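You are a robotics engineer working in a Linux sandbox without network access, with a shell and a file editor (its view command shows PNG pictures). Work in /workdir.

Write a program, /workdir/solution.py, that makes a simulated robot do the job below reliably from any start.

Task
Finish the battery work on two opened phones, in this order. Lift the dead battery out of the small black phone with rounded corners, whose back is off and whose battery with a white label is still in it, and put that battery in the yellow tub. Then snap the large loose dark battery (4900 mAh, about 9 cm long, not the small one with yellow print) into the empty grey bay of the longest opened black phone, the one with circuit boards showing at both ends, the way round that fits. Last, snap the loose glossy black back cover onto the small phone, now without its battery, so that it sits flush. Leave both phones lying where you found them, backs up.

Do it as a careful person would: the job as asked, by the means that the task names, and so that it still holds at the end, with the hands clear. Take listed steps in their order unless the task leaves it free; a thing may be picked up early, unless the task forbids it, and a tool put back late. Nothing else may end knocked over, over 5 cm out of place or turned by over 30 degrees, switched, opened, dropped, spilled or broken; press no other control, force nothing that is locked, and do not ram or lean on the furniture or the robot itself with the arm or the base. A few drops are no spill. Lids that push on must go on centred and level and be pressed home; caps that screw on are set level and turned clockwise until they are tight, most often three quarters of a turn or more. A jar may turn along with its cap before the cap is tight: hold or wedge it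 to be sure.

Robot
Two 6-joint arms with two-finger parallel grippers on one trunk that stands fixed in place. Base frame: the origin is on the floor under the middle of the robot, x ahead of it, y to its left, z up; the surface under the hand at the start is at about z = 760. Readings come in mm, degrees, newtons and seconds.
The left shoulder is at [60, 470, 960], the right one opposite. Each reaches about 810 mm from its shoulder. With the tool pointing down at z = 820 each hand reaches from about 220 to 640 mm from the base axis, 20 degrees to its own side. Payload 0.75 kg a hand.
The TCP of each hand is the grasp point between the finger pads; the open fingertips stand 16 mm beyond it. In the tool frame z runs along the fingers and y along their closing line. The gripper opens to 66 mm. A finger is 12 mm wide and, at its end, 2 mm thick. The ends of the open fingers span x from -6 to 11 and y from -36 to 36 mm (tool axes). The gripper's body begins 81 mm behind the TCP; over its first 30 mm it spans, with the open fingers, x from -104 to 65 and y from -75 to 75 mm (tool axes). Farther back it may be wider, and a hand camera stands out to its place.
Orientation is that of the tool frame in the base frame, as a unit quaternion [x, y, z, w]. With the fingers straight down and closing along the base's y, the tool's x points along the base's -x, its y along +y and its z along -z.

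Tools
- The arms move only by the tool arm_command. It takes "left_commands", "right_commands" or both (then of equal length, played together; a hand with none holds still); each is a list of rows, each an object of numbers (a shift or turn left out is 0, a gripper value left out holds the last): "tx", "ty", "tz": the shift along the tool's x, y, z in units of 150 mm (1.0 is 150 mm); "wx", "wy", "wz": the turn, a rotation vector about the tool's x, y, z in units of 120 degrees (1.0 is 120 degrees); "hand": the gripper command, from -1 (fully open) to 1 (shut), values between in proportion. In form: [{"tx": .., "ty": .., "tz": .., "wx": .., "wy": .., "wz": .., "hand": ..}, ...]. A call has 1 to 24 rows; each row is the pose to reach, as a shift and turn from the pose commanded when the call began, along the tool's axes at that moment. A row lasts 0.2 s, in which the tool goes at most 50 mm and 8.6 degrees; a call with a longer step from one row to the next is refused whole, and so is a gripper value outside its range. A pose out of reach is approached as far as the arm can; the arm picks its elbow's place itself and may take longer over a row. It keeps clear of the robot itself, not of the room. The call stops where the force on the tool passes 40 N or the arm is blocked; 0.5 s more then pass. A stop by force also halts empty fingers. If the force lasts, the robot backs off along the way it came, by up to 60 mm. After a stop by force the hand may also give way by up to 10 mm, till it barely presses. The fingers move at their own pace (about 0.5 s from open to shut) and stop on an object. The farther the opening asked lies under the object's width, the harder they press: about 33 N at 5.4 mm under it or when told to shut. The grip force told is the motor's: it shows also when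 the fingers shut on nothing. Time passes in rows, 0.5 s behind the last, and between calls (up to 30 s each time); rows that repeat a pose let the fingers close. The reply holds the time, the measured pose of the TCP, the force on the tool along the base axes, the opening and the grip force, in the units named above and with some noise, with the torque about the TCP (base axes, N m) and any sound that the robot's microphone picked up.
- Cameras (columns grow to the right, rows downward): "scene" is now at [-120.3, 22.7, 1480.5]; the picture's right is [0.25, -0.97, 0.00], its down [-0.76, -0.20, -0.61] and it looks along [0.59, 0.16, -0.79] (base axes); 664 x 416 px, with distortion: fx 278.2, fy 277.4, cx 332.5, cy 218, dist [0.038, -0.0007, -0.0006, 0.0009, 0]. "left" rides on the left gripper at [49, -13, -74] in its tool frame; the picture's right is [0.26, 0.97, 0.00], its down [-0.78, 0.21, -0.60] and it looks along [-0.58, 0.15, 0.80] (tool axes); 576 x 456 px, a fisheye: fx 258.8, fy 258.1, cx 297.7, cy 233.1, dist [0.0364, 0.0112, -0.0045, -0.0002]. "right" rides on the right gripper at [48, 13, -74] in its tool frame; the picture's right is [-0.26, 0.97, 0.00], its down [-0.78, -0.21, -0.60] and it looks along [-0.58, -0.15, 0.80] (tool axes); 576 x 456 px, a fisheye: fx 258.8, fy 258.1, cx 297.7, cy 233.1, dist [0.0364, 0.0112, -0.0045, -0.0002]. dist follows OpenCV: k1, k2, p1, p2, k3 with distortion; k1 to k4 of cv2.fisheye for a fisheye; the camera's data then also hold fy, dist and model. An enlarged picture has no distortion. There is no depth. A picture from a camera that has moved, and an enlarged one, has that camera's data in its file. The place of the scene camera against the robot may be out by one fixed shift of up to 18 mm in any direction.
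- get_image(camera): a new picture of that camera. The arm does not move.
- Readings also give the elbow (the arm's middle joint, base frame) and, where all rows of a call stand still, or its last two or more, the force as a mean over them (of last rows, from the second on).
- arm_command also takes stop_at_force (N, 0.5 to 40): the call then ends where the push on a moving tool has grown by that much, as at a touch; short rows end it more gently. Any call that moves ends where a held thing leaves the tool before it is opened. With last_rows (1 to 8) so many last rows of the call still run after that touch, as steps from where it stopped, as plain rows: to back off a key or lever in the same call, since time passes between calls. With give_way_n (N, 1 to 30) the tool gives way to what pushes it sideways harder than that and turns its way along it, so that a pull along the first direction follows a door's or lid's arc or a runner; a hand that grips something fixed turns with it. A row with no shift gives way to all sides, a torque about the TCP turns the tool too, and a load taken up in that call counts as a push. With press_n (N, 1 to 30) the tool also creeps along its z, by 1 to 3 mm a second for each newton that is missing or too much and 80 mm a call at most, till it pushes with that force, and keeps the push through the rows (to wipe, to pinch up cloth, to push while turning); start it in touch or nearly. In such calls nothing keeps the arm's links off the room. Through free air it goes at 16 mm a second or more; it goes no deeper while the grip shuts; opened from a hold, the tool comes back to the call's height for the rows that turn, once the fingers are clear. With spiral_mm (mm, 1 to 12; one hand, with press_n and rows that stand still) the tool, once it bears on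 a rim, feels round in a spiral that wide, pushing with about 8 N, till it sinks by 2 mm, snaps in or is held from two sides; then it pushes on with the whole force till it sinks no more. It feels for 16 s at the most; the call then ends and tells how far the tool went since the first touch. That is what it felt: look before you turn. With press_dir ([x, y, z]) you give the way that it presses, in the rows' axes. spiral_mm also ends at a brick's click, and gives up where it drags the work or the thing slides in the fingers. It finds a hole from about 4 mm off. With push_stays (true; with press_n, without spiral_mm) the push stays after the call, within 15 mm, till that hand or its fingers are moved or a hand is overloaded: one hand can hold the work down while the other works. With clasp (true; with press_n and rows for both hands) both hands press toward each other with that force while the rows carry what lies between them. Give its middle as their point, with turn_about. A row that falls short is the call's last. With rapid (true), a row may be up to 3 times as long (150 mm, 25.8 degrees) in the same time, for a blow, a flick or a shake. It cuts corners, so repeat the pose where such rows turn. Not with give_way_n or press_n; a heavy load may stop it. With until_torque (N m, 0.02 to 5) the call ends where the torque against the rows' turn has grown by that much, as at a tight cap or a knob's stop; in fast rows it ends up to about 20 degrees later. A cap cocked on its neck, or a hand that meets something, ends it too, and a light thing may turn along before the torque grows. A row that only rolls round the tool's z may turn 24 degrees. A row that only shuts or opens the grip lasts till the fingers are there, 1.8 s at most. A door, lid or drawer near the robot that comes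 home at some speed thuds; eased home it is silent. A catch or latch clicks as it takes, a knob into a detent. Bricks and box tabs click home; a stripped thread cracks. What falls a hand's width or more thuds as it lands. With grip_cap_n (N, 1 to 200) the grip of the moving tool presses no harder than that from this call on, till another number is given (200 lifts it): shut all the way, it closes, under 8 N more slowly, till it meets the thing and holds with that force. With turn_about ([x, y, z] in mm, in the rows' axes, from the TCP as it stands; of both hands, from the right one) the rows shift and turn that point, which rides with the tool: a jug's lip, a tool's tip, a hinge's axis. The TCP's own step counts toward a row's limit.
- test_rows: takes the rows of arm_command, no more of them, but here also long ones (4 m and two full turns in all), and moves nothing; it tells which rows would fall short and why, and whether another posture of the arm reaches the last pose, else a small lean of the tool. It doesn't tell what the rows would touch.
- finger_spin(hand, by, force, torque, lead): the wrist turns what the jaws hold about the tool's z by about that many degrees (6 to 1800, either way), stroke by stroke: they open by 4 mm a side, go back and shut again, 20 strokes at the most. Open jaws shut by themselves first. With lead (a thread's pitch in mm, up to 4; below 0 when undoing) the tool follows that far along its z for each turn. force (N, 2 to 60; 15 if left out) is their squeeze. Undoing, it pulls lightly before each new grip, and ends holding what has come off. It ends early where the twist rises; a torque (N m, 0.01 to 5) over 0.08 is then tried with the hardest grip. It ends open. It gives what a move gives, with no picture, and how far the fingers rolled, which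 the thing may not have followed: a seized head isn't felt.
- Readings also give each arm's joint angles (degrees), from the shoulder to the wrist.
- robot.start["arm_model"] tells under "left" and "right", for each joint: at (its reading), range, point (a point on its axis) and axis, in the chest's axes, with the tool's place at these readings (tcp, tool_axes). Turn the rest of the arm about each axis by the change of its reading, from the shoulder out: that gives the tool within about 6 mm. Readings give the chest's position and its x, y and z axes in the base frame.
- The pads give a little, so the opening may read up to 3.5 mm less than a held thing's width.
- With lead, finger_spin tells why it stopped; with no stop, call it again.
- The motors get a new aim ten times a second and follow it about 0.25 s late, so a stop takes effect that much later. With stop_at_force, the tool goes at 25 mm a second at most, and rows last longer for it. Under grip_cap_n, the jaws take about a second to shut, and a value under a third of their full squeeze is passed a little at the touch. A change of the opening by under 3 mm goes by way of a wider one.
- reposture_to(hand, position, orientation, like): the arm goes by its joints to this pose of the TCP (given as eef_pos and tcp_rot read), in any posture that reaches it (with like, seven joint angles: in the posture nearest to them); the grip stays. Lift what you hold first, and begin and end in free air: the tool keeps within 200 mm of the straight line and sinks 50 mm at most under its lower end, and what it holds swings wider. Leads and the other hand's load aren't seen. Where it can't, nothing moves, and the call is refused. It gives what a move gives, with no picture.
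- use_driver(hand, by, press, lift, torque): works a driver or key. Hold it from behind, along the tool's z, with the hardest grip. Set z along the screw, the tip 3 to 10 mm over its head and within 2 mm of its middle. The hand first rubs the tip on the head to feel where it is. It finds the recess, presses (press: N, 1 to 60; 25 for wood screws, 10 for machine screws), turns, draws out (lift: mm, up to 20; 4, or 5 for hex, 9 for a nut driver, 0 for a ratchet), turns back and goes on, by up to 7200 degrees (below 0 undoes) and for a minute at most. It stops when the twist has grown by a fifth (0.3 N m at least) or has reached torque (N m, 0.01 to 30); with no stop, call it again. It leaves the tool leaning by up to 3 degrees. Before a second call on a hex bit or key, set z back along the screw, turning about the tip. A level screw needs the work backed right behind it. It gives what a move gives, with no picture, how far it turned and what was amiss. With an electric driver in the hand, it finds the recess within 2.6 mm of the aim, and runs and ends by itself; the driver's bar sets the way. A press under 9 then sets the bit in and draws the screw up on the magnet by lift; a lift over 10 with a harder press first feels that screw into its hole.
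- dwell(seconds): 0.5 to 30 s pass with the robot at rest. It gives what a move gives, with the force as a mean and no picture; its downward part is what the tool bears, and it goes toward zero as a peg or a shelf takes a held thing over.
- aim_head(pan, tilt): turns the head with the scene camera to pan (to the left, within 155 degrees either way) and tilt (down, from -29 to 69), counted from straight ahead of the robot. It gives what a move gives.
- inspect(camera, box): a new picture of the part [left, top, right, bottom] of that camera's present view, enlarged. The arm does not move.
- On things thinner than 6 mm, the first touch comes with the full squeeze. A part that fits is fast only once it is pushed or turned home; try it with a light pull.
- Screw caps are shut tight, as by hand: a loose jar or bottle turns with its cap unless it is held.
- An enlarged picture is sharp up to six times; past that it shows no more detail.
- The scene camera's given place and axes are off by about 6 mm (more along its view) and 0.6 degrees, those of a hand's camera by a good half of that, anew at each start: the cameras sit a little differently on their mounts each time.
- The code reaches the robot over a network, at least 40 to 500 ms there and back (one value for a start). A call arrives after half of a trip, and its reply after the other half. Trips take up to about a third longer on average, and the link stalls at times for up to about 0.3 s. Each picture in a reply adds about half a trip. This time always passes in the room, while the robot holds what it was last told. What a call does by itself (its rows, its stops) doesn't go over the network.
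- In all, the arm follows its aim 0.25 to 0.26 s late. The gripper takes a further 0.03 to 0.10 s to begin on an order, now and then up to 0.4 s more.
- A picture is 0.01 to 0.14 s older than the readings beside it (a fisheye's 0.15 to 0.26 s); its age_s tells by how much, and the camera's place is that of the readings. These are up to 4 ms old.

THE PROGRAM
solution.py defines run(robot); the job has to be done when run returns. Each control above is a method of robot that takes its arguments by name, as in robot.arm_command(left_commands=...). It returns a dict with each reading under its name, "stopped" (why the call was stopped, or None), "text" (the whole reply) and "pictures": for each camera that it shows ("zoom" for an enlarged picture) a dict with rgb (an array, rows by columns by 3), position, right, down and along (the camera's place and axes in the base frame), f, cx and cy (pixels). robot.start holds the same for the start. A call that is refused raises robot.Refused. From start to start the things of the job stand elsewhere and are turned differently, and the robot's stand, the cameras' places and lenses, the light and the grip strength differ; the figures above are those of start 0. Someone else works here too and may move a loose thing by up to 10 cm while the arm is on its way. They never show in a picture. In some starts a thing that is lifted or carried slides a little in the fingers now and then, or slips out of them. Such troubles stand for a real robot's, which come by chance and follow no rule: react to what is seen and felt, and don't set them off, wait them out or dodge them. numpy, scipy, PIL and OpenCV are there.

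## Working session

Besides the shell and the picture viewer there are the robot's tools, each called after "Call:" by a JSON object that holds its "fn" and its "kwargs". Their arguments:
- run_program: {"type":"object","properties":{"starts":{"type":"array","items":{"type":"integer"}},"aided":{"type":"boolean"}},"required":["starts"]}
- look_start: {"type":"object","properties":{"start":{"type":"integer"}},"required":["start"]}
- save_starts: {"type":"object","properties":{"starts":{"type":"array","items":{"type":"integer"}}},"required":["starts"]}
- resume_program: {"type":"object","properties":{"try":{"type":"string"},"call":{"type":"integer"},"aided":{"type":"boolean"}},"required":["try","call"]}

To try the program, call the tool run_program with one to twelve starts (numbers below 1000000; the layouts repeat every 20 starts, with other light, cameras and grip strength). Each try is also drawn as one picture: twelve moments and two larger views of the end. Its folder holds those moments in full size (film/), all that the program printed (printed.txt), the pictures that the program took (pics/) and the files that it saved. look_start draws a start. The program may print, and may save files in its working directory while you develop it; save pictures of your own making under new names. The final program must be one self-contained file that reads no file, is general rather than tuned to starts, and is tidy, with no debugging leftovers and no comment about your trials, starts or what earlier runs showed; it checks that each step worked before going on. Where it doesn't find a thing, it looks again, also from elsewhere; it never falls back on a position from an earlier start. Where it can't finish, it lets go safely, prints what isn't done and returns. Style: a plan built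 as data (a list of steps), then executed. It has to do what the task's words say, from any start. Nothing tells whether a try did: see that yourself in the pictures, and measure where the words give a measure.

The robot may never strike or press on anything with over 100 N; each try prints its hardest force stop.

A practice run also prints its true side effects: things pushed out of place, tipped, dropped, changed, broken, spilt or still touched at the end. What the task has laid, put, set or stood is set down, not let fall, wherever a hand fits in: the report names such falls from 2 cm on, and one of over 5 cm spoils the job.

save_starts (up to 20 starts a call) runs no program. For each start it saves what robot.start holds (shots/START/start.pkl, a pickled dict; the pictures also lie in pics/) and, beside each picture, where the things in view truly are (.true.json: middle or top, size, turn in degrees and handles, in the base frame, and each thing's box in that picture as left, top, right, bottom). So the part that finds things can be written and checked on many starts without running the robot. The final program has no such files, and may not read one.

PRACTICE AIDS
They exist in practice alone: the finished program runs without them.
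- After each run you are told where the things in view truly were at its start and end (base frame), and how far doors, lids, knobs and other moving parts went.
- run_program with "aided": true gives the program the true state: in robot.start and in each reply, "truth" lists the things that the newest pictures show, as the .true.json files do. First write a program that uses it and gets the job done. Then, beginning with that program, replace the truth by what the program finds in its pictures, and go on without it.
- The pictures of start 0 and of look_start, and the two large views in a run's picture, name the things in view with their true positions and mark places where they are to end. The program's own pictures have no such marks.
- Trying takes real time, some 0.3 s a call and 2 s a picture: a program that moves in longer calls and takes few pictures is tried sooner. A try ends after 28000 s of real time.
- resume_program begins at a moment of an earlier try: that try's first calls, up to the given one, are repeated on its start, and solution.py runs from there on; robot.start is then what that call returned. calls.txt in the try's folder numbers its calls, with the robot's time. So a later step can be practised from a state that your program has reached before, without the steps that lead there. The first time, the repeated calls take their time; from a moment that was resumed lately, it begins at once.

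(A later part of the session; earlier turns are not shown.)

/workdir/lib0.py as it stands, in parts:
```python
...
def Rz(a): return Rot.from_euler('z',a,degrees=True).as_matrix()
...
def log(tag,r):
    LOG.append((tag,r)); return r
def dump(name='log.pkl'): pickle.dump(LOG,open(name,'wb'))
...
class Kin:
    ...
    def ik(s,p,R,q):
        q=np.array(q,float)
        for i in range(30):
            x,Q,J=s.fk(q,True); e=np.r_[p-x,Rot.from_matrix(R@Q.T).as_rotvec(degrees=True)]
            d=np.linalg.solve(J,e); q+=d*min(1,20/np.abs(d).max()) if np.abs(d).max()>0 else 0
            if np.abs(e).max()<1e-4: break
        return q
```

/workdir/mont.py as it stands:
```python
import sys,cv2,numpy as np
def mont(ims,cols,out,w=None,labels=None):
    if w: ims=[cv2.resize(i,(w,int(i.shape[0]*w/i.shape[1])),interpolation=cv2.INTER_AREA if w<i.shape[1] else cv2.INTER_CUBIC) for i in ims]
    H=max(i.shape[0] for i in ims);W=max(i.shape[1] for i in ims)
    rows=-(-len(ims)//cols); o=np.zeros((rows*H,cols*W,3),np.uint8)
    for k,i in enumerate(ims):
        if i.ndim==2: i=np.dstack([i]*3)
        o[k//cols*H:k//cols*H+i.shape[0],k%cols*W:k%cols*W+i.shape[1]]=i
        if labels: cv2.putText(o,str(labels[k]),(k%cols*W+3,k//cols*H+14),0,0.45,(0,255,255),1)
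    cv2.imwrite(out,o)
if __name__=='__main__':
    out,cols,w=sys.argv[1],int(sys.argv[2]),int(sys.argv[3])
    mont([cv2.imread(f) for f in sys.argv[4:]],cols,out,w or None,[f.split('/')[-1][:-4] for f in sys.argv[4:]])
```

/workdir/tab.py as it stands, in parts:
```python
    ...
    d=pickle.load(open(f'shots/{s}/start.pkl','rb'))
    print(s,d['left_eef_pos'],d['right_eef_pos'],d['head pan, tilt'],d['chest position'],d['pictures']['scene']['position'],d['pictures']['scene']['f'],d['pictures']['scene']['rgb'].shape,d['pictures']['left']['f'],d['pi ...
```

```bash
cd /workdir; python3 mont.py v/a.png 4 440 $(ls runs/004_start0/pics/*zoom.png | head -8); cat > an1.py <<'E'
from lib0 import *
np.set_printoptions(precision=2,suppress=True,linewidth=200)
st=pickle.load(open('shots/0/start.pkl','rb'))
L=pickle.load(open('runs/004_start0/log.pkl','rb'))
s='left';k=Kin(st,s)
for tag,r in L:
    if tag not in('go','step'):continue
    q=np.array(r[s+'_joint angles'])[k.idx]
    Rr=Rot.from_quat(r[s+'_tcp_rot']).as_matrix()
    q=k.ik(np.array(r[s+'_eef_pos']),Rr,q)
    print(r['cmd'][0],r[s+'_eef_pos'],'lag',k.ik(*r['cmd'],q)-q,r[s+'_contact_force'])
print([r[s+'_eef_pos'] for t,r in L if t=='dwell'])
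E
python3 an1.py
```

```text
[520. 200. 900.] [517.6, 198.5, 901.7] lag [-0.15  0.32 -0.25 -0.32 -0.15 -0.21] [-10.5, 5.6, 1.1]
[460. 150. 830.] [461.9, 149.4, 835.6] lag [ 0.19  0.37  0.48 -0.31 -0.47  0.2 ] [5.8, -3.3, 4.7]
[460.  150.  828.5] [461.3, 149.0, 835.2] lag [ 0.08  0.46  0.55 -0.21 -0.7   0.05] [-1.2, 0.9, 4.1]
[460. 150. 827.] [461.6, 148.7, 833.8] lag [ 0.11  0.44  0.61 -0.31 -0.67  0.12] [-0.2, 1.1, 5.6]
[460.  150.  825.5] [461.5, 148.9, 832.5] lag [ 0.09  0.56  0.42 -0.24 -0.51  0.07] [4.3, -2.3, 5.3]
[460. 150. 824.] [461.2, 149.1, 829.6] lag [ 0.11  0.34  0.53 -0.29 -0.66  0.11] [-3.8, 4.0, 4.5]
[460.  150.  822.5] [461.8, 148.5, 828.3] lag [ 0.08  0.37  0.52 -0.24 -0.43  0.06] [1.4, -0.2, 5.9]
[460. 150. 821.] [461.8, 148.4, 826.5] lag [ 0.07  0.33  0.53 -0.24 -0.4   0.05] [-0.1, 1.3, 4.6]
[460.  150.  819.5] [462.1, 148.4, 826.0] lag [ 0.1   0.49  0.45 -0.26 -0.31  0.09] [3.1, -1.6, 6.3]
[460. 150. 818.] [461.8, 148.4, 823.1] lag [ 0.1   0.25  0.61 -0.32 -0.48  0.12] [-1.9, 0.9, 5.2]
[460.  150.  816.5] [462.1, 148.2, 822.4] lag [ 0.07  0.31  0.65 -0.24 -0.5   0.06] [0.8, -0.5, 5.7]
[460. 150. 815.] [462.1, 148.2, 821.4] lag [ 0.08  0.47  0.47 -0.26 -0.31  0.08] [2.8, -3.0, 5.3]
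[460.  150.  813.5] [461.6, 148.5, 818.6] lag [ 0.09  0.3   0.51 -0.32 -0.44  0.11] [-2.6, 0.7, 4.5]
[460. 150. 812.] [461.6, 148.5, 818.1] lag [ 0.09  0.39  0.55 -0.32 -0.56  0.11] [-2.0, 0.8, 4.6]
[460.  150.  813.5] [461.5, 148.8, 817.7] lag [ 0.11  0.27  0.38 -0.32 -0.27  0.13] [-2.7, 2.0, 3.4]
[460. 150. 815.] [461.4, 148.9, 817.4] lag [ 0.14  0.07  0.37 -0.4  -0.16  0.2 ] [-2.8, 2.1, 3.1]
[460.  150.  816.5] [461.4, 149.0, 817.2] lag [ 0.15 -0.07  0.29 -0.4   0.07  0.21] [3.5, -3.5, 0.7]
[460. 150. 818.] [460.5, 149.6, 817.2] lag [ 0.13 -0.22  0.24 -0.36 -0.06  0.16] [-2.3, 1.7, 0.4]
[460.  150.  819.5] [460.1, 149.9, 817.0] lag [ 0.12 -0.38  0.19 -0.34 -0.01  0.15] [-2.0, 1.7, -2.0]
[460. 150. 821.] [459.8, 150.1, 817.1] lag [ 0.08 -0.49  0.1  -0.24  0.12  0.07] [-1.7, 1.6, -2.1]
[460.  150.  822.5] [459.3, 150.5, 817.1] lag [ 0.1  -0.67  0.12 -0.3   0.03  0.11] [-5.9, 4.5, -2.3]
[460. 150. 824.] [458.5, 151.0, 817.5] lag [ 0.07 -0.8   0.13 -0.26 -0.17  0.07] [-9.2, 7.2, -2.9]
[460.  150.  825.5] [458.5, 151.2, 817.8] lag [ 0.12 -0.94  0.14 -0.33 -0.14  0.14] [-3.4, 3.5, -3.4]
[460. 150. 827.] [458.4, 151.6, 818.0] lag [ 0.11 -1.04  0.05 -0.23 -0.02  0.1 ] [-3.1, 2.7, -3.9]
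[460.  150.  828.5] [457.5, 151.7, 818.5] lag [ 0.08 -1.14  0.04 -0.29 -0.15  0.09] [-1.5, 1.7, -4.9]
[460. 150. 830.] [457.1, 152.0, 818.9] lag [ 0.07 -1.25  0.01 -0.27 -0.17  0.07] [-7.0, 4.0, -5.2]
[459. 150. 830.] [457.2, 151.9, 819.1] lag [ 0.17 -1.36  0.26 -0.37 -0.24  0.21] [9.6, -6.8, -3.7]
[458. 150. 830.] [456.7, 151.5, 819.2] lag [ 0.17 -1.47  0.49 -0.37 -0.36  0.21] [14.7, -11.6, -2.6]
[457. 150. 830.] [455.2, 152.6, 817.7] lag [ 0.19 -1.56  0.33 -0.26 -0.34  0.19] [15.8, -12.5, -3.3]
[456. 150. 830.] [454.6, 151.6, 817.9] lag [ 0.14 -1.72  0.67 -0.26 -0.52  0.13] [16.5, -11.6, -3.9]
[455. 150. 830.] [454.2, 151.8, 817.7] lag [ 0.2  -1.8   0.78 -0.26 -0.55  0.19] [16.1, -12.2, -4.2]
[454. 150. 830.] [452.7, 151.8, 816.4] lag [ 0.15 -1.96  0.78 -0.25 -0.56  0.14] [17.0, -13.0, -4.3]
[453. 150. 830.] [452.2, 152.1, 816.1] lag [ 0.22 -2.02  0.84 -0.25 -0.55  0.21] [17.1, -13.1, -5.2]
[452. 150. 830.] [451.9, 152.2, 816.1] lag [ 0.28 -2.11  1.   -0.25 -0.63  0.27] [15.0, -11.4, -4.4]
[453. 150. 830.] [451.3, 152.3, 815.7] lag [ 0.2  -1.96  0.64 -0.33 -0.5   0.22] [12.0, -8.5, -5.6]
[454. 150. 830.] [451.3, 152.2, 816.1] lag [ 0.12 -1.79  0.4  -0.33 -0.44  0.14] [6.1, -5.9, -5.6]
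[455. 150. 830.] [451.0, 152.3, 816.4] lag [ 0.01 -1.5  -0.07 -0.25 -0.16 -0.  ] [5.4, -4.3, -4.5]
[456. 150. 830.] [452.1, 151.4, 817.3] lag [-0.06 -1.43 -0.01 -0.27 -0.14 -0.06] [-4.9, 3.9, -5.8]
[457. 150. 830.] [453.5, 150.4, 819.4] lag [-0.1  -1.2   0.02 -0.3  -0.06 -0.09] [-7.5, 4.8, -5.1]
[458. 150. 830.] [454.0, 150.2, 820.2] lag [-0.15 -0.97 -0.24 -0.32  0.13 -0.13] [-7.5, 5.7, -4.4]
[459. 150. 830.] [454.7, 150.0, 820.7] lag [-0.19 -0.91 -0.26 -0.32  0.08 -0.17] [-7.4, 5.5, -4.9]
[460. 150. 830.] [456.1, 150.7, 821.7] lag [-0.1  -0.79 -0.27 -0.32 -0.03 -0.2 ] [-8.2, 6.3, -3.7]
[461. 150. 830.] [457.4, 149.6, 823.8] lag [-0.19 -0.61 -0.16 -0.26 -0.07 -0.32] [-10.2, 6.6, -3.8]
[462. 150. 830.] [457.8, 149.7, 824.0] lag [-0.23 -0.49 -0.34 -0.26 -0.01 -0.35] [-9.4, 6.0, -4.0]
[463. 150. 830.] [458.6, 150.4, 824.5] lag [-0.21 -0.27 -0.65 -0.18  0.17 -0.36] [-9.8, 8.6, -2.8]
[464. 150. 830.] [460.1, 149.6, 826.4] lag [-0.2  -0.12 -0.54 -0.29  0.13 -0.31] [-11.9, 8.9, -3.3]
[465. 150. 830.] [461.7, 149.7, 827.9] lag [-0.14  0.04 -0.52 -0.31  0.12 -0.25] [-13.7, 9.5, -1.5]
[466. 150. 830.] [462.7, 149.1, 828.5] lag [-0.22  0.09 -0.47 -0.23  0.12 -0.36] [-13.3, 10.6, -1.3]
[467. 150. 830.] [463.7, 148.7, 830.1] lag [-0.22  0.22 -0.4  -0.33 -0.02 -0.32] [-15.3, 9.9, 0.5]
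[468. 150. 830.] [464.8, 149.2, 830.7] lag [-0.16  0.43 -0.66 -0.35  0.2  -0.26] [-15.3, 11.6, -1.0]
[468. 149. 830.] [466.6, 148.3, 833.2] lag [-0.02  0.59 -0.45 -0.39  0.14 -0.1 ] [-17.0, 13.1, 1.0]
[468. 148. 830.] [467.9, 147.4, 832.8] lag [ 0.08  0.37 -0.12 -0.39  0.03  0.  ] [-16.0, 13.8, 0.4]
[468. 147. 830.] [468.1, 147.2, 833.0] lag [ 0.13  0.41 -0.14 -0.29 -0.05  0.01] [-15.9, 13.5, 0.7]
[468. 146. 830.] [468.6, 146.4, 833.6] lag [ 0.18  0.4  -0.01 -0.29 -0.18  0.06] [-15.9, 14.0, 0.7]
[468. 145. 830.] [468.3, 145.6, 834.2] lag [ 0.18  0.52 -0.12 -0.29 -0.19  0.17] [-16.6, 14.3, 1.0]
[468. 144. 830.] [469.0, 144.7, 833.5] lag [ 0.23  0.37  0.03 -0.29 -0.18  0.23] [-16.0, 14.6, 0.6]
[468. 143. 830.] [469.2, 144.0, 833.1] lag [ 0.27  0.34 -0.   -0.29 -0.12  0.26] [-16.7, 13.3, 0.9]
[468. 142. 830.] [468.9, 142.9, 832.5] lag [ 0.24  0.33 -0.1  -0.29 -0.01  0.23] [-16.3, 14.3, 1.0]
[468. 143. 830.] [469.1, 142.6, 833.0] lag [ 0.14  0.17  0.29 -0.29 -0.25  0.14] [-16.9, 13.4, 1.0]
[468. 144. 830.] [469.2, 142.5, 833.0] lag [ 0.06  0.02  0.58 -0.29 -0.39  0.05] [-2.1, 2.1, 2.7]
[468. 145. 830.] [469.1, 142.7, 832.6] lag [-0.02 -0.1   0.72 -0.29 -0.41 -0.03] [5.0, -4.8, 4.4]
[468. 146. 830.] [468.7, 143.1, 832.0] lag [-0.11 -0.27  0.93 -0.27 -0.6  -0.12] [5.6, -5.4, 3.4]
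[468. 147. 830.] [466.8, 144.4, 829.6] lag [-0.2  -0.42  0.71 -0.31 -0.65 -0.19] [8.4, -8.3, 2.3]
[468. 148. 830.] [467.4, 145.5, 828.7] lag [-0.15 -0.58  0.81 -0.31 -0.6  -0.26] [8.8, -7.7, 2.3]
[468. 149. 830.] [467.3, 147.1, 827.7] lag [-0.11 -0.68  0.8  -0.29 -0.64 -0.23] [8.6, -8.3, 1.3]
[468. 150. 830.] [467.4, 147.6, 827.4] lag [-0.15 -0.78  0.93 -0.29 -0.67 -0.27] [9.3, -8.3, 2.1]
[468. 151. 830.] [467.6, 148.4, 827.1] lag [-0.15 -0.86  1.02 -0.29 -0.68 -0.27] [7.3, -8.2, 1.8]
[468. 152. 830.] [466.6, 150.2, 824.3] lag [-0.17 -1.07  0.82 -0.24 -0.6  -0.3 ] [11.1, -9.2, 1.0]
[468. 153. 830.] [465.9, 151.1, 823.3] lag [-0.19 -1.12  0.71 -0.32 -0.52 -0.3 ] [11.9, -9.0, 0.0]
[468. 154. 830.] [466.3, 152.3, 822.8] lag [-0.15 -1.2   0.75 -0.32 -0.49 -0.25] [13.5, -9.7, -2.2]
[468. 155. 830.] [464.8, 153.9, 820.4] lag [-0.19 -1.39  0.6  -0.35 -0.56 -0.28] [14.7, -11.7, -1.3]
[468. 156. 830.] [465.3, 155.9, 819.2] lag [-0.07 -1.45  0.46 -0.35 -0.36 -0.16] [15.0, -12.8, -2.5]
[468. 157. 830.] [464.6, 156.9, 818.2] lag [-0.15 -1.48  0.31 -0.25 -0.24 -0.28] [15.8, -13.2, -2.6]
[468. 158. 830.] [464.7, 157.5, 818.1] lag [-0.15 -1.61  0.53 -0.32 -0.43 -0.25] [11.7, -10.0, -2.4]
[[465.2, 157.7, 818.8], [465.5, 157.7, 819.5], [465.8, 157.7, 820.0]]
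```

View /workdir/v/a.png

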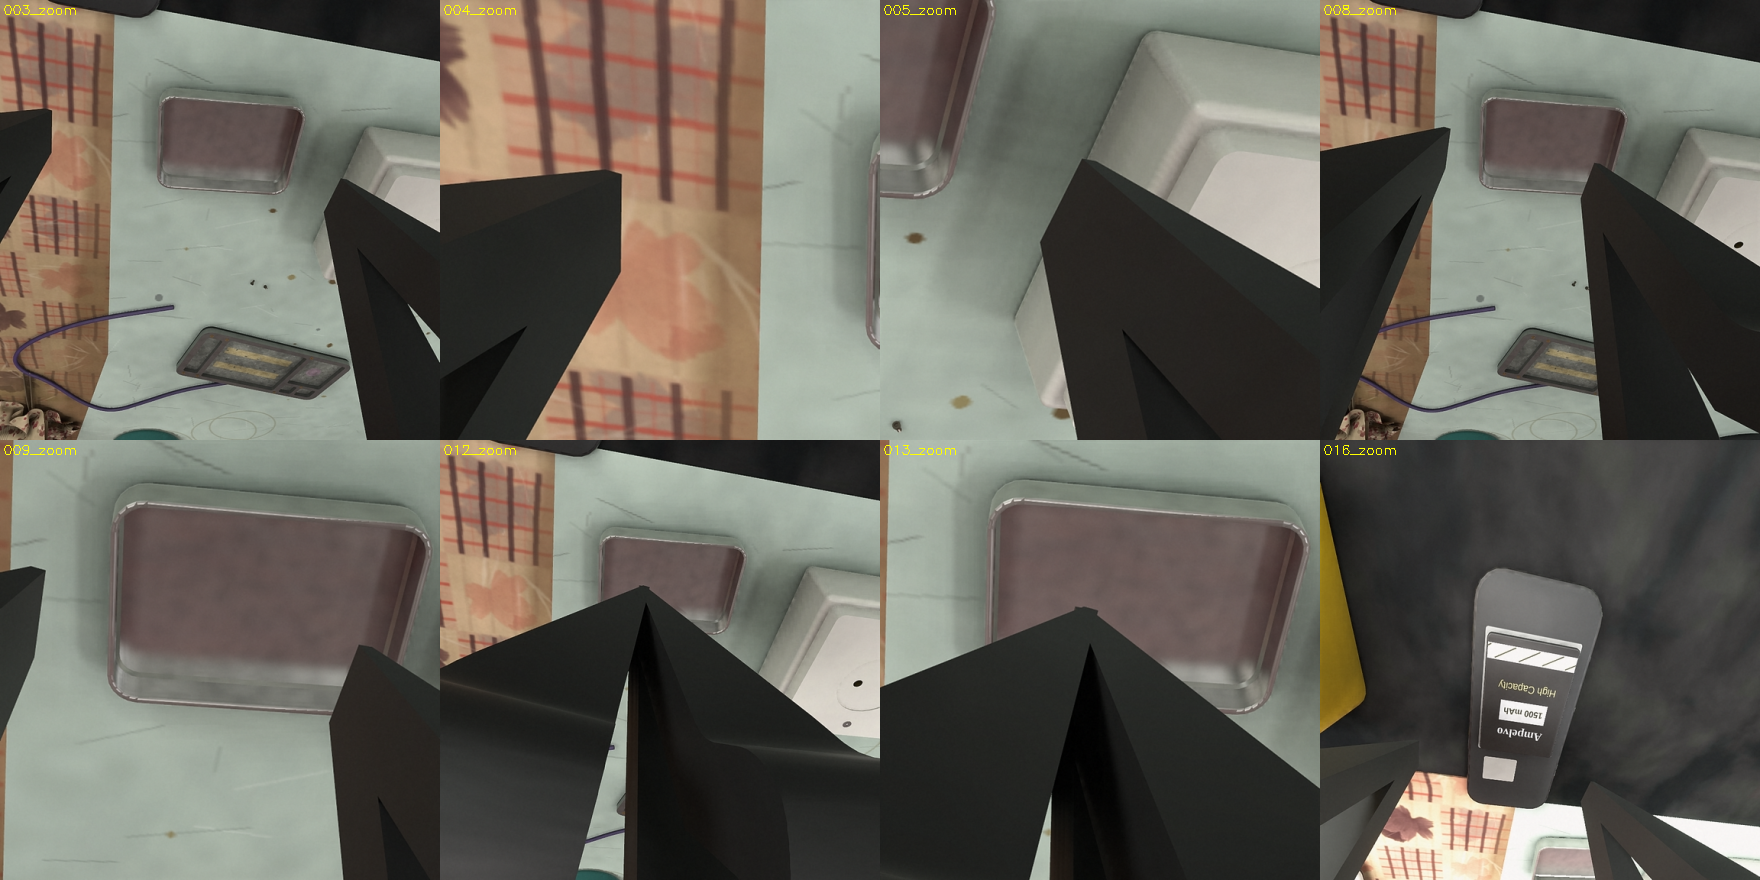

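```bash
cd /workdir; cat > vis0.py <<'E'
from lib0 import *
import cv2, json
from mont import mont
np.set_printoptions(precision=2,suppress=True,linewidth=200)
def T(R,p):
    M=np.eye(4);M[:3,:3]=R;M[:3,3]=p;return M
inv=np.linalg.inv
def camT(pic): return T(Rot.from_matrix(np.array([pic['right'],pic['down'],pic['along']]).T).as_matrix(),pic['position'])
def app(M,P): return P@M[:3,:3].T+M[:3,3]
def proj(pic,X):
    x=X[...,:2]/np.maximum(X[...,2:],1e-3); m=pic.get('model')
    if m=='fisheye':
        r=np.linalg.norm(x,axis=-1,keepdims=True)+1e-9;t=np.arctan(r);k=pic['dist']
        x=x*t*(1+k[0]*t**2+k[1]*t**4+k[2]*t**6+k[3]*t**8)/r
    elif m=='radial':
        k=pic['dist'];r2=(x**2).sum(-1,keepdims=True);a,b=x[...,:1],x[...,1:]
        x=x*(1+k[0]*r2+k[1]*r2**2)+np.concatenate([2*k[2]*a*b+k[3]*(r2+2*a*a),k[2]*(r2+2*b*b)+2*k[3]*a*b],-1)
    return x*[pic['f'],pic.get('fy',pic['f'])]+[pic['cx'],pic['cy']]
def load(f):
    d=json.load(open(f[:-4]+'.json'));d['rgb']=cv2.imread(f)[:,:,::-1].copy();return d
def rect(pic,M,w,h,z,res):
    x,y=np.meshgrid(np.arange(-w,w+1e-6,res),np.arange(h,-h-1e-6,-res))
    uv=proj(pic,app(M,np.dstack([x,y,0*x+z]))).astype(np.float32)
    return cv2.remap(pic['rgb'],uv[...,0],uv[...,1],cv2.INTER_CUBIC)
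def grid(im,w,h,res,gam=0.6):
    im=(255*(im[:,:,::-1]/255.)**gam).astype(np.uint8).copy()
    for x in range(-int(w)//10*10+10,int(w),10):
        for y in range(-int(h)//10*10+10,int(h),10):
            cv2.circle(im,(int(round((x+w)/res)),int(round((h-y)/res))),1,(0,0,255),-1)
        cv2.putText(im,str(x),(int((x+w)/res)-10,12),0,.4,(0,255,255))
    for y in range(-int(h)//10*10+10,int(h),10): cv2.putText(im,str(y),(0,int((h-y)/res)+4),0,.4,(0,255,255))
    return im
def six(M): return np.r_[M[:3,3],Rot.from_matrix(M[:3,:3]).as_rotvec(degrees=True)]
def unsix(v): return T(Rot.from_rotvec(v[3:],degrees=True).as_matrix(),v[:3])
E
cat > an2.py <<'E'
from vis0 import *
ims=[]
for f,c,yaw,z in (('005',[460,150,760],-90,6),('009',[320,170,760],0,3),('014',[310,-150,760],0,4.5),('016',[461,-190,760],-157,6)):
    p=load(f'runs/003_start0/pics/{f}_zoom.png')
    ims.append(grid(rect(p,inv(camT(p))@T(Rz(yaw),c),55,100,z,.25),55,100,.25))
mont(ims,4,'v/a.png')
E
python3 an2.py
```

```text
(no output)
```

View /workdir/v/a.png

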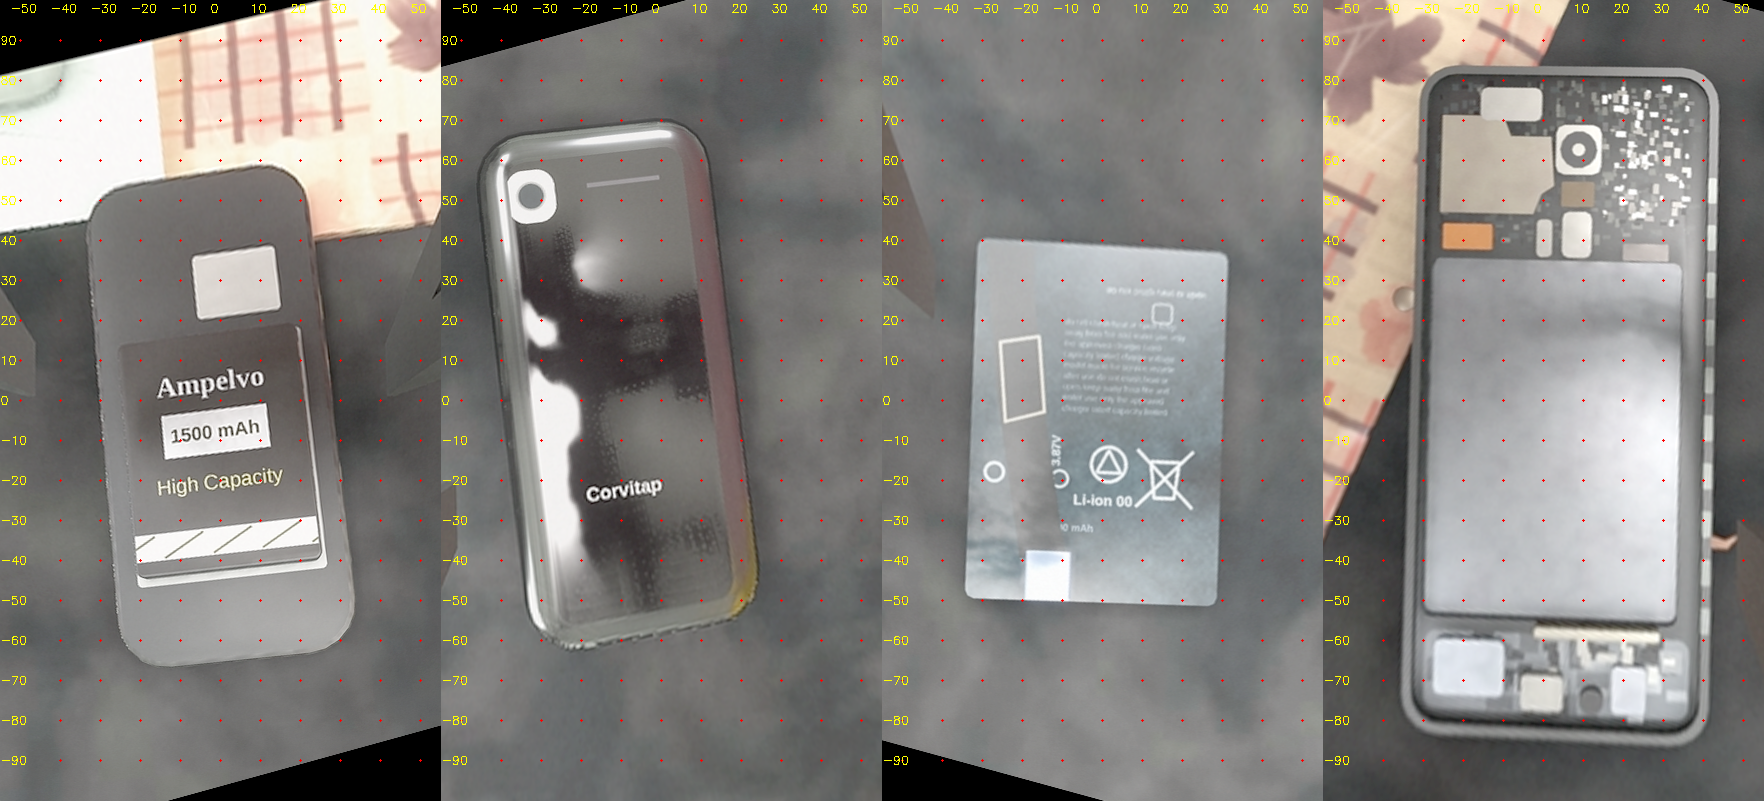

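```bash
cd /workdir; cat > an2.py <<'E'
from vis0 import *
ims=[]
for f in ('022','005','009'):
    p=load(f'runs/003_start0/pics/{f}_zoom.png')
    g=rect(p,inv(camT(p))@T(Rz(-90),[400,170,760]),140,170,0,.5).astype(np.float32).mean(2)
    for a,b in((2,8),):
        d=cv2.GaussianBlur(g,(0,0),a)-cv2.GaussianBlur(g,(0,0),b)
        ims.append(np.clip(128+d*20,0,255).astype(np.uint8))
mont(ims,3,'v/a.png')
E
python3 an2.py
```

```text
(no output)
```

View /workdir/v/a.png

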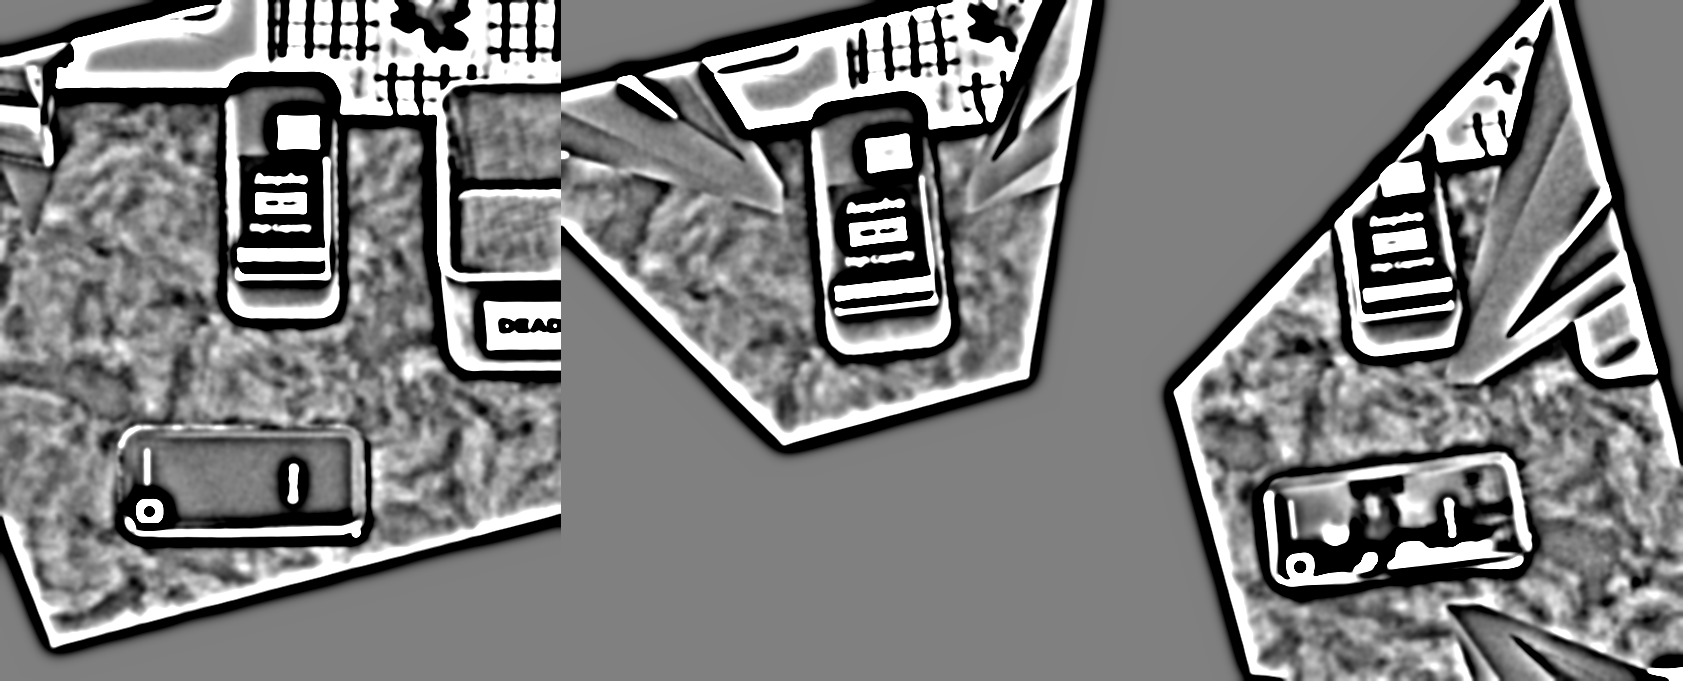

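```bash
cd /workdir; cat > solution.py <<'E'
import sys; sys.path.insert(0,'/workdir')
from vis0 import *
import io,contextlib
def run(robot):
  t0=time.time()
  with contextlib.redirect_stdout(io.StringIO()):
    log('start',robot.start)
    tr={t['name']:t for t in robot.start['truth']}
    L=Arm(robot,'left'); R=Arm(robot,'right')
    for A in (L,R):
        c=tr['yellow dead cell tub']['centre']
        (R if A is L else L).go([300,380 if A is R else -380,1050],DOWN)
        A.go([c[0]-50,c[1],880],DOWN)
        for h in (1,0,-1):
            A.go(A.cp,hand=h,hold=4,tag='hand')
            log('fing',robot.inspect(camera=A.side,box=[170,110,426,366]))
    R.go([300,-380,1050],DOWN)
    log('head',robot.aim_head(pan=-4,tilt=56))
    p=log('scene',robot.get_image(camera='scene'))['pictures']['scene']
    w,h=664/1500*p['f'],416/1500*p['f']
    for j in (-.42,.42):
        for i in (-.85,0,.85):
            x,y=p['cx']+i*w,p['cy']+j*h
            log('tile',robot.inspect(camera='scene',box=[int(x-w/2),int(y-h/2),int(x+w/2),int(y+h/2)]))
    for A,n in ((L,'black smartphone'),(L,'black back cover'),(R,'large phone battery'),(R,'opened smartphone')):
        c=np.array(tr[n]['centre'])
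        if n=='large phone battery': L.go([300,380,1050],DOWN)
        A.go([c[0],c[1],900])
        for k,yaw in enumerate((0,-60,-120,-90,-30,30,90,120,60)):
            Q=Rz(yaw)@DOWN
            A.go(np.r_[c[:2],(850,825)[k%2]]-Q[:,0]*15,Q,hold=2)
            log(n,robot.inspect(camera=A.side,box=[140,10,470,310] if A is L else [125,10,455,310]))
    dump()
  print(time.time()-t0)
E
```

```text
(no output)
```

Call:
{"fn": "run_program", "kwargs": {"starts": [0,7], "aided": true}}

```text
start 0: the program ran to its end; ended at 146 s after 102 calls; force stops 0; side effects: none; picture: runs/005_start0/film.png
truly, at the start (base frame, mm): black smartphone middle [460.0, 150.0, 762.0], turned -90.0 degrees; old phone battery middle [448.0, 150.0, 766.0], turned -90.0 degrees; yellow dead cell tub middle [420.0, 10.0, 790.0], turned -90.0 degrees; opened smartphone middle [461.0, -190.0, 764.0], turned -157.0 degrees; large phone battery middle [310.0, -150.0, 762.0], turned 0.0 degrees; black back cover middle [320.0, 170.0, 763.0], turned 0.0 degrees; white phone frame middle [627.0, -219.0, 764.0], turned -63.0 degrees; steel screw tray middle [575.0, 220.0, 766.0], turned -86.0 degrees; white tablet middle [689.0, -24.0, 773.0], turned -95.0 degrees; black tablet middle [702.0, -34.0, 764.0], turned -93.0 degrees
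truly, at the end (base frame, mm): black smartphone middle [460.0, 150.0, 762.0], turned -90.0 degrees; old phone battery middle [448.0, 150.0, 766.0], turned -90.0 degrees; yellow dead cell tub middle [420.0, 10.0, 790.0], turned -90.0 degrees; opened smartphone middle [442.0, -287.0, 764.0], turned -154.0 degrees; large phone battery middle [310.0, -150.0, 762.0], turned 0.0 degrees; white phone frame middle [627.0, -219.0, 764.0], turned -63.0 degrees; tiny phone screw middle [706.0, -241.0, 761.0], turned -10.0 degrees; tiny phone screw middle [704.0, -248.0, 761.0], turned 5.0 degrees; tiny phone screw middle [710.0, -245.0, 761.0], turned 30.0 degrees; tiny phone screw middle [710.0, -249.0, 761.0], turned 110.0 degrees; main circuit board middle [641.0, -368.0, 761.0], turned -91.0 degrees; white tablet middle [689.0, -24.0, 773.0], turned -95.0 degrees; black tablet middle [702.0, -34.0, 764.0], turned -93.0 degrees; toothbrush middle [680.0, -400.0, 768.0], turned 86.0 degrees; phone chassis middle [762.0, -340.0, 763.0], turned -90.0 degrees; charging port board middle [709.0, -417.0, 761.0], turned -112.0 degrees
truly, parts that move: red socket switch turns from -12 (shut) to 12 (open) degrees: -12 at the start, -12 to -12 on the way, -12 at the end
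127.65007519721985

start 7: the program ran to its end; ended at 127 s after 102 calls; force stops 0; side effects: none; picture: runs/005_start7/film.png
truly, at the start (base frame, mm): black smartphone middle [410.0, 100.0, 762.0], turned -90.0 degrees; old phone battery middle [398.0, 100.0, 766.0], turned -90.0 degrees; yellow dead cell tub middle [370.0, -40.0, 790.0], turned -90.0 degrees; opened smartphone middle [348.0, -303.0, 764.0], turned 13.0 degrees; black back cover middle [270.0, 120.0, 763.0], turned 0.0 degrees; steel screw tray middle [525.0, 170.0, 766.0], turned -86.0 degrees; large phone battery middle [260.0, -200.0, 762.0], turned 0.0 degrees; red socket switch middle [550.0, 353.0, 798.0], turned to -12.0 degrees (shut -12.0, open 12.0); white tablet middle [639.0, -74.0, 773.0], turned -95.0 degrees; black tablet middle [652.0, -84.0, 764.0], turned -93.0 degrees; white phone frame middle [577.0, -269.0, 764.0], turned -63.0 degrees
truly, at the end (base frame, mm): black smartphone middle [410.0, 100.0, 762.0], turned -90.0 degrees; old phone battery middle [398.0, 100.0, 766.0], turned -90.0 degrees; yellow dead cell tub middle [370.0, -40.0, 790.0], turned -90.0 degrees; opened smartphone middle [348.0, -303.0, 764.0], turned 13.0 degrees; large phone battery middle [260.0, -200.0, 762.0], turned 0.0 degrees; white phone frame middle [577.0, -269.0, 764.0], turned -63.0 degrees; main circuit board middle [591.0, -418.0, 761.0], turned -91.0 degrees; toothbrush middle [630.0, -450.0, 768.0], turned 86.0 degrees; red socket switch middle [550.0, 353.0, 798.0], turned to -12.0 degrees (shut -12.0, open 12.0); charging port board middle [659.0, -467.0, 761.0], turned -112.0 degrees; white tablet middle [639.0, -74.0, 773.0], turned -95.0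 degrees; black tablet middle [652.0, -84.0, 764.0], turned -93.0 degrees; phone chassis middle [712.0, -390.0, 763.0], turned -90.0 degrees; black back cover middle [270.0, 120.0, 763.0], turned 0.0 degrees; silver screwdriver middle [647.0, -544.0, 765.0], turned -63.0 degrees; steel screw tray middle [525.0, 170.0, 766.0], turned -86.0 degrees
truly, parts that move: red socket switch turns from -12 (shut) to 12 (open) degrees: -12 at the start, -12 to -12 on the way, -12 at the end
116.9935975074768
```

```bash
cd /workdir; cat >> vis0.py <<'E'
def stitch(tiles):
    f=np.mean([t['f'] for t in tiles])
    lo=np.min([[-t['cx']*f/t['f'],-t['cy']*f/t['f']] for t in tiles],0)
    hi=np.max([[(t['rgb'].shape[1]-t['cx'])*f/t['f'],(t['rgb'].shape[0]-t['cy'])*f/t['f']] for t in tiles],0)
    size=tuple(int(v) for v in hi-lo); acc=np.zeros((size[1],size[0],3),np.float32); wt=np.zeros(size[::-1],np.float32)
    for t in tiles:
        s=f/t['f'];h,w=t['rgb'].shape[:2]
        A=np.array([[s,0,-t['cx']*s-lo[0]],[0,s,-t['cy']*s-lo[1]]])
        ramp=np.outer(np.minimum(np.arange(h),np.arange(h)[::-1]).clip(2,30)-2,np.minimum(np.arange(w),np.arange(w)[::-1]).clip(2,30)-2).astype(np.float32)
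        im=cv2.warpAffine(t['rgb'].astype(np.float32),A,size,flags=cv2.INTER_CUBIC); r=cv2.warpAffine(ramp,A,size)
        both=(r>0)&(wt>0)
        if both.any(): im*=np.median((acc[both].sum(1)/wt[both]+1)/(im[both].sum(1)+1))
        acc+=im*r[...,None];wt+=r
    return dict(tiles[0],f=f,cx=-lo[0],cy=-lo[1],rgb=acc/np.maximum(wt,1e-6)[...,None])
def pics(L,tag): return [r['pictures']['zoom'] for t,r in L if t==tag]
E
cat > an2.py <<'E'
from vis0 import *
ims=[];f=[]
for s in (0,7):
    L=pickle.load(open(f'runs/005_start{s}/log.pkl','rb'))
    p=stitch(pics(L,'tile')); ims.append(p['rgb'].clip(0,255).astype(np.uint8)[:,:,::-1])
    f+=[p['rgb'][:,:,::-1] for p in pics(L,'fing')]
mont(ims,1,'v/a.png',1400);mont(f,6,'v/b.png',280)
E
python3 an2.py
```

```text
(no output)
```

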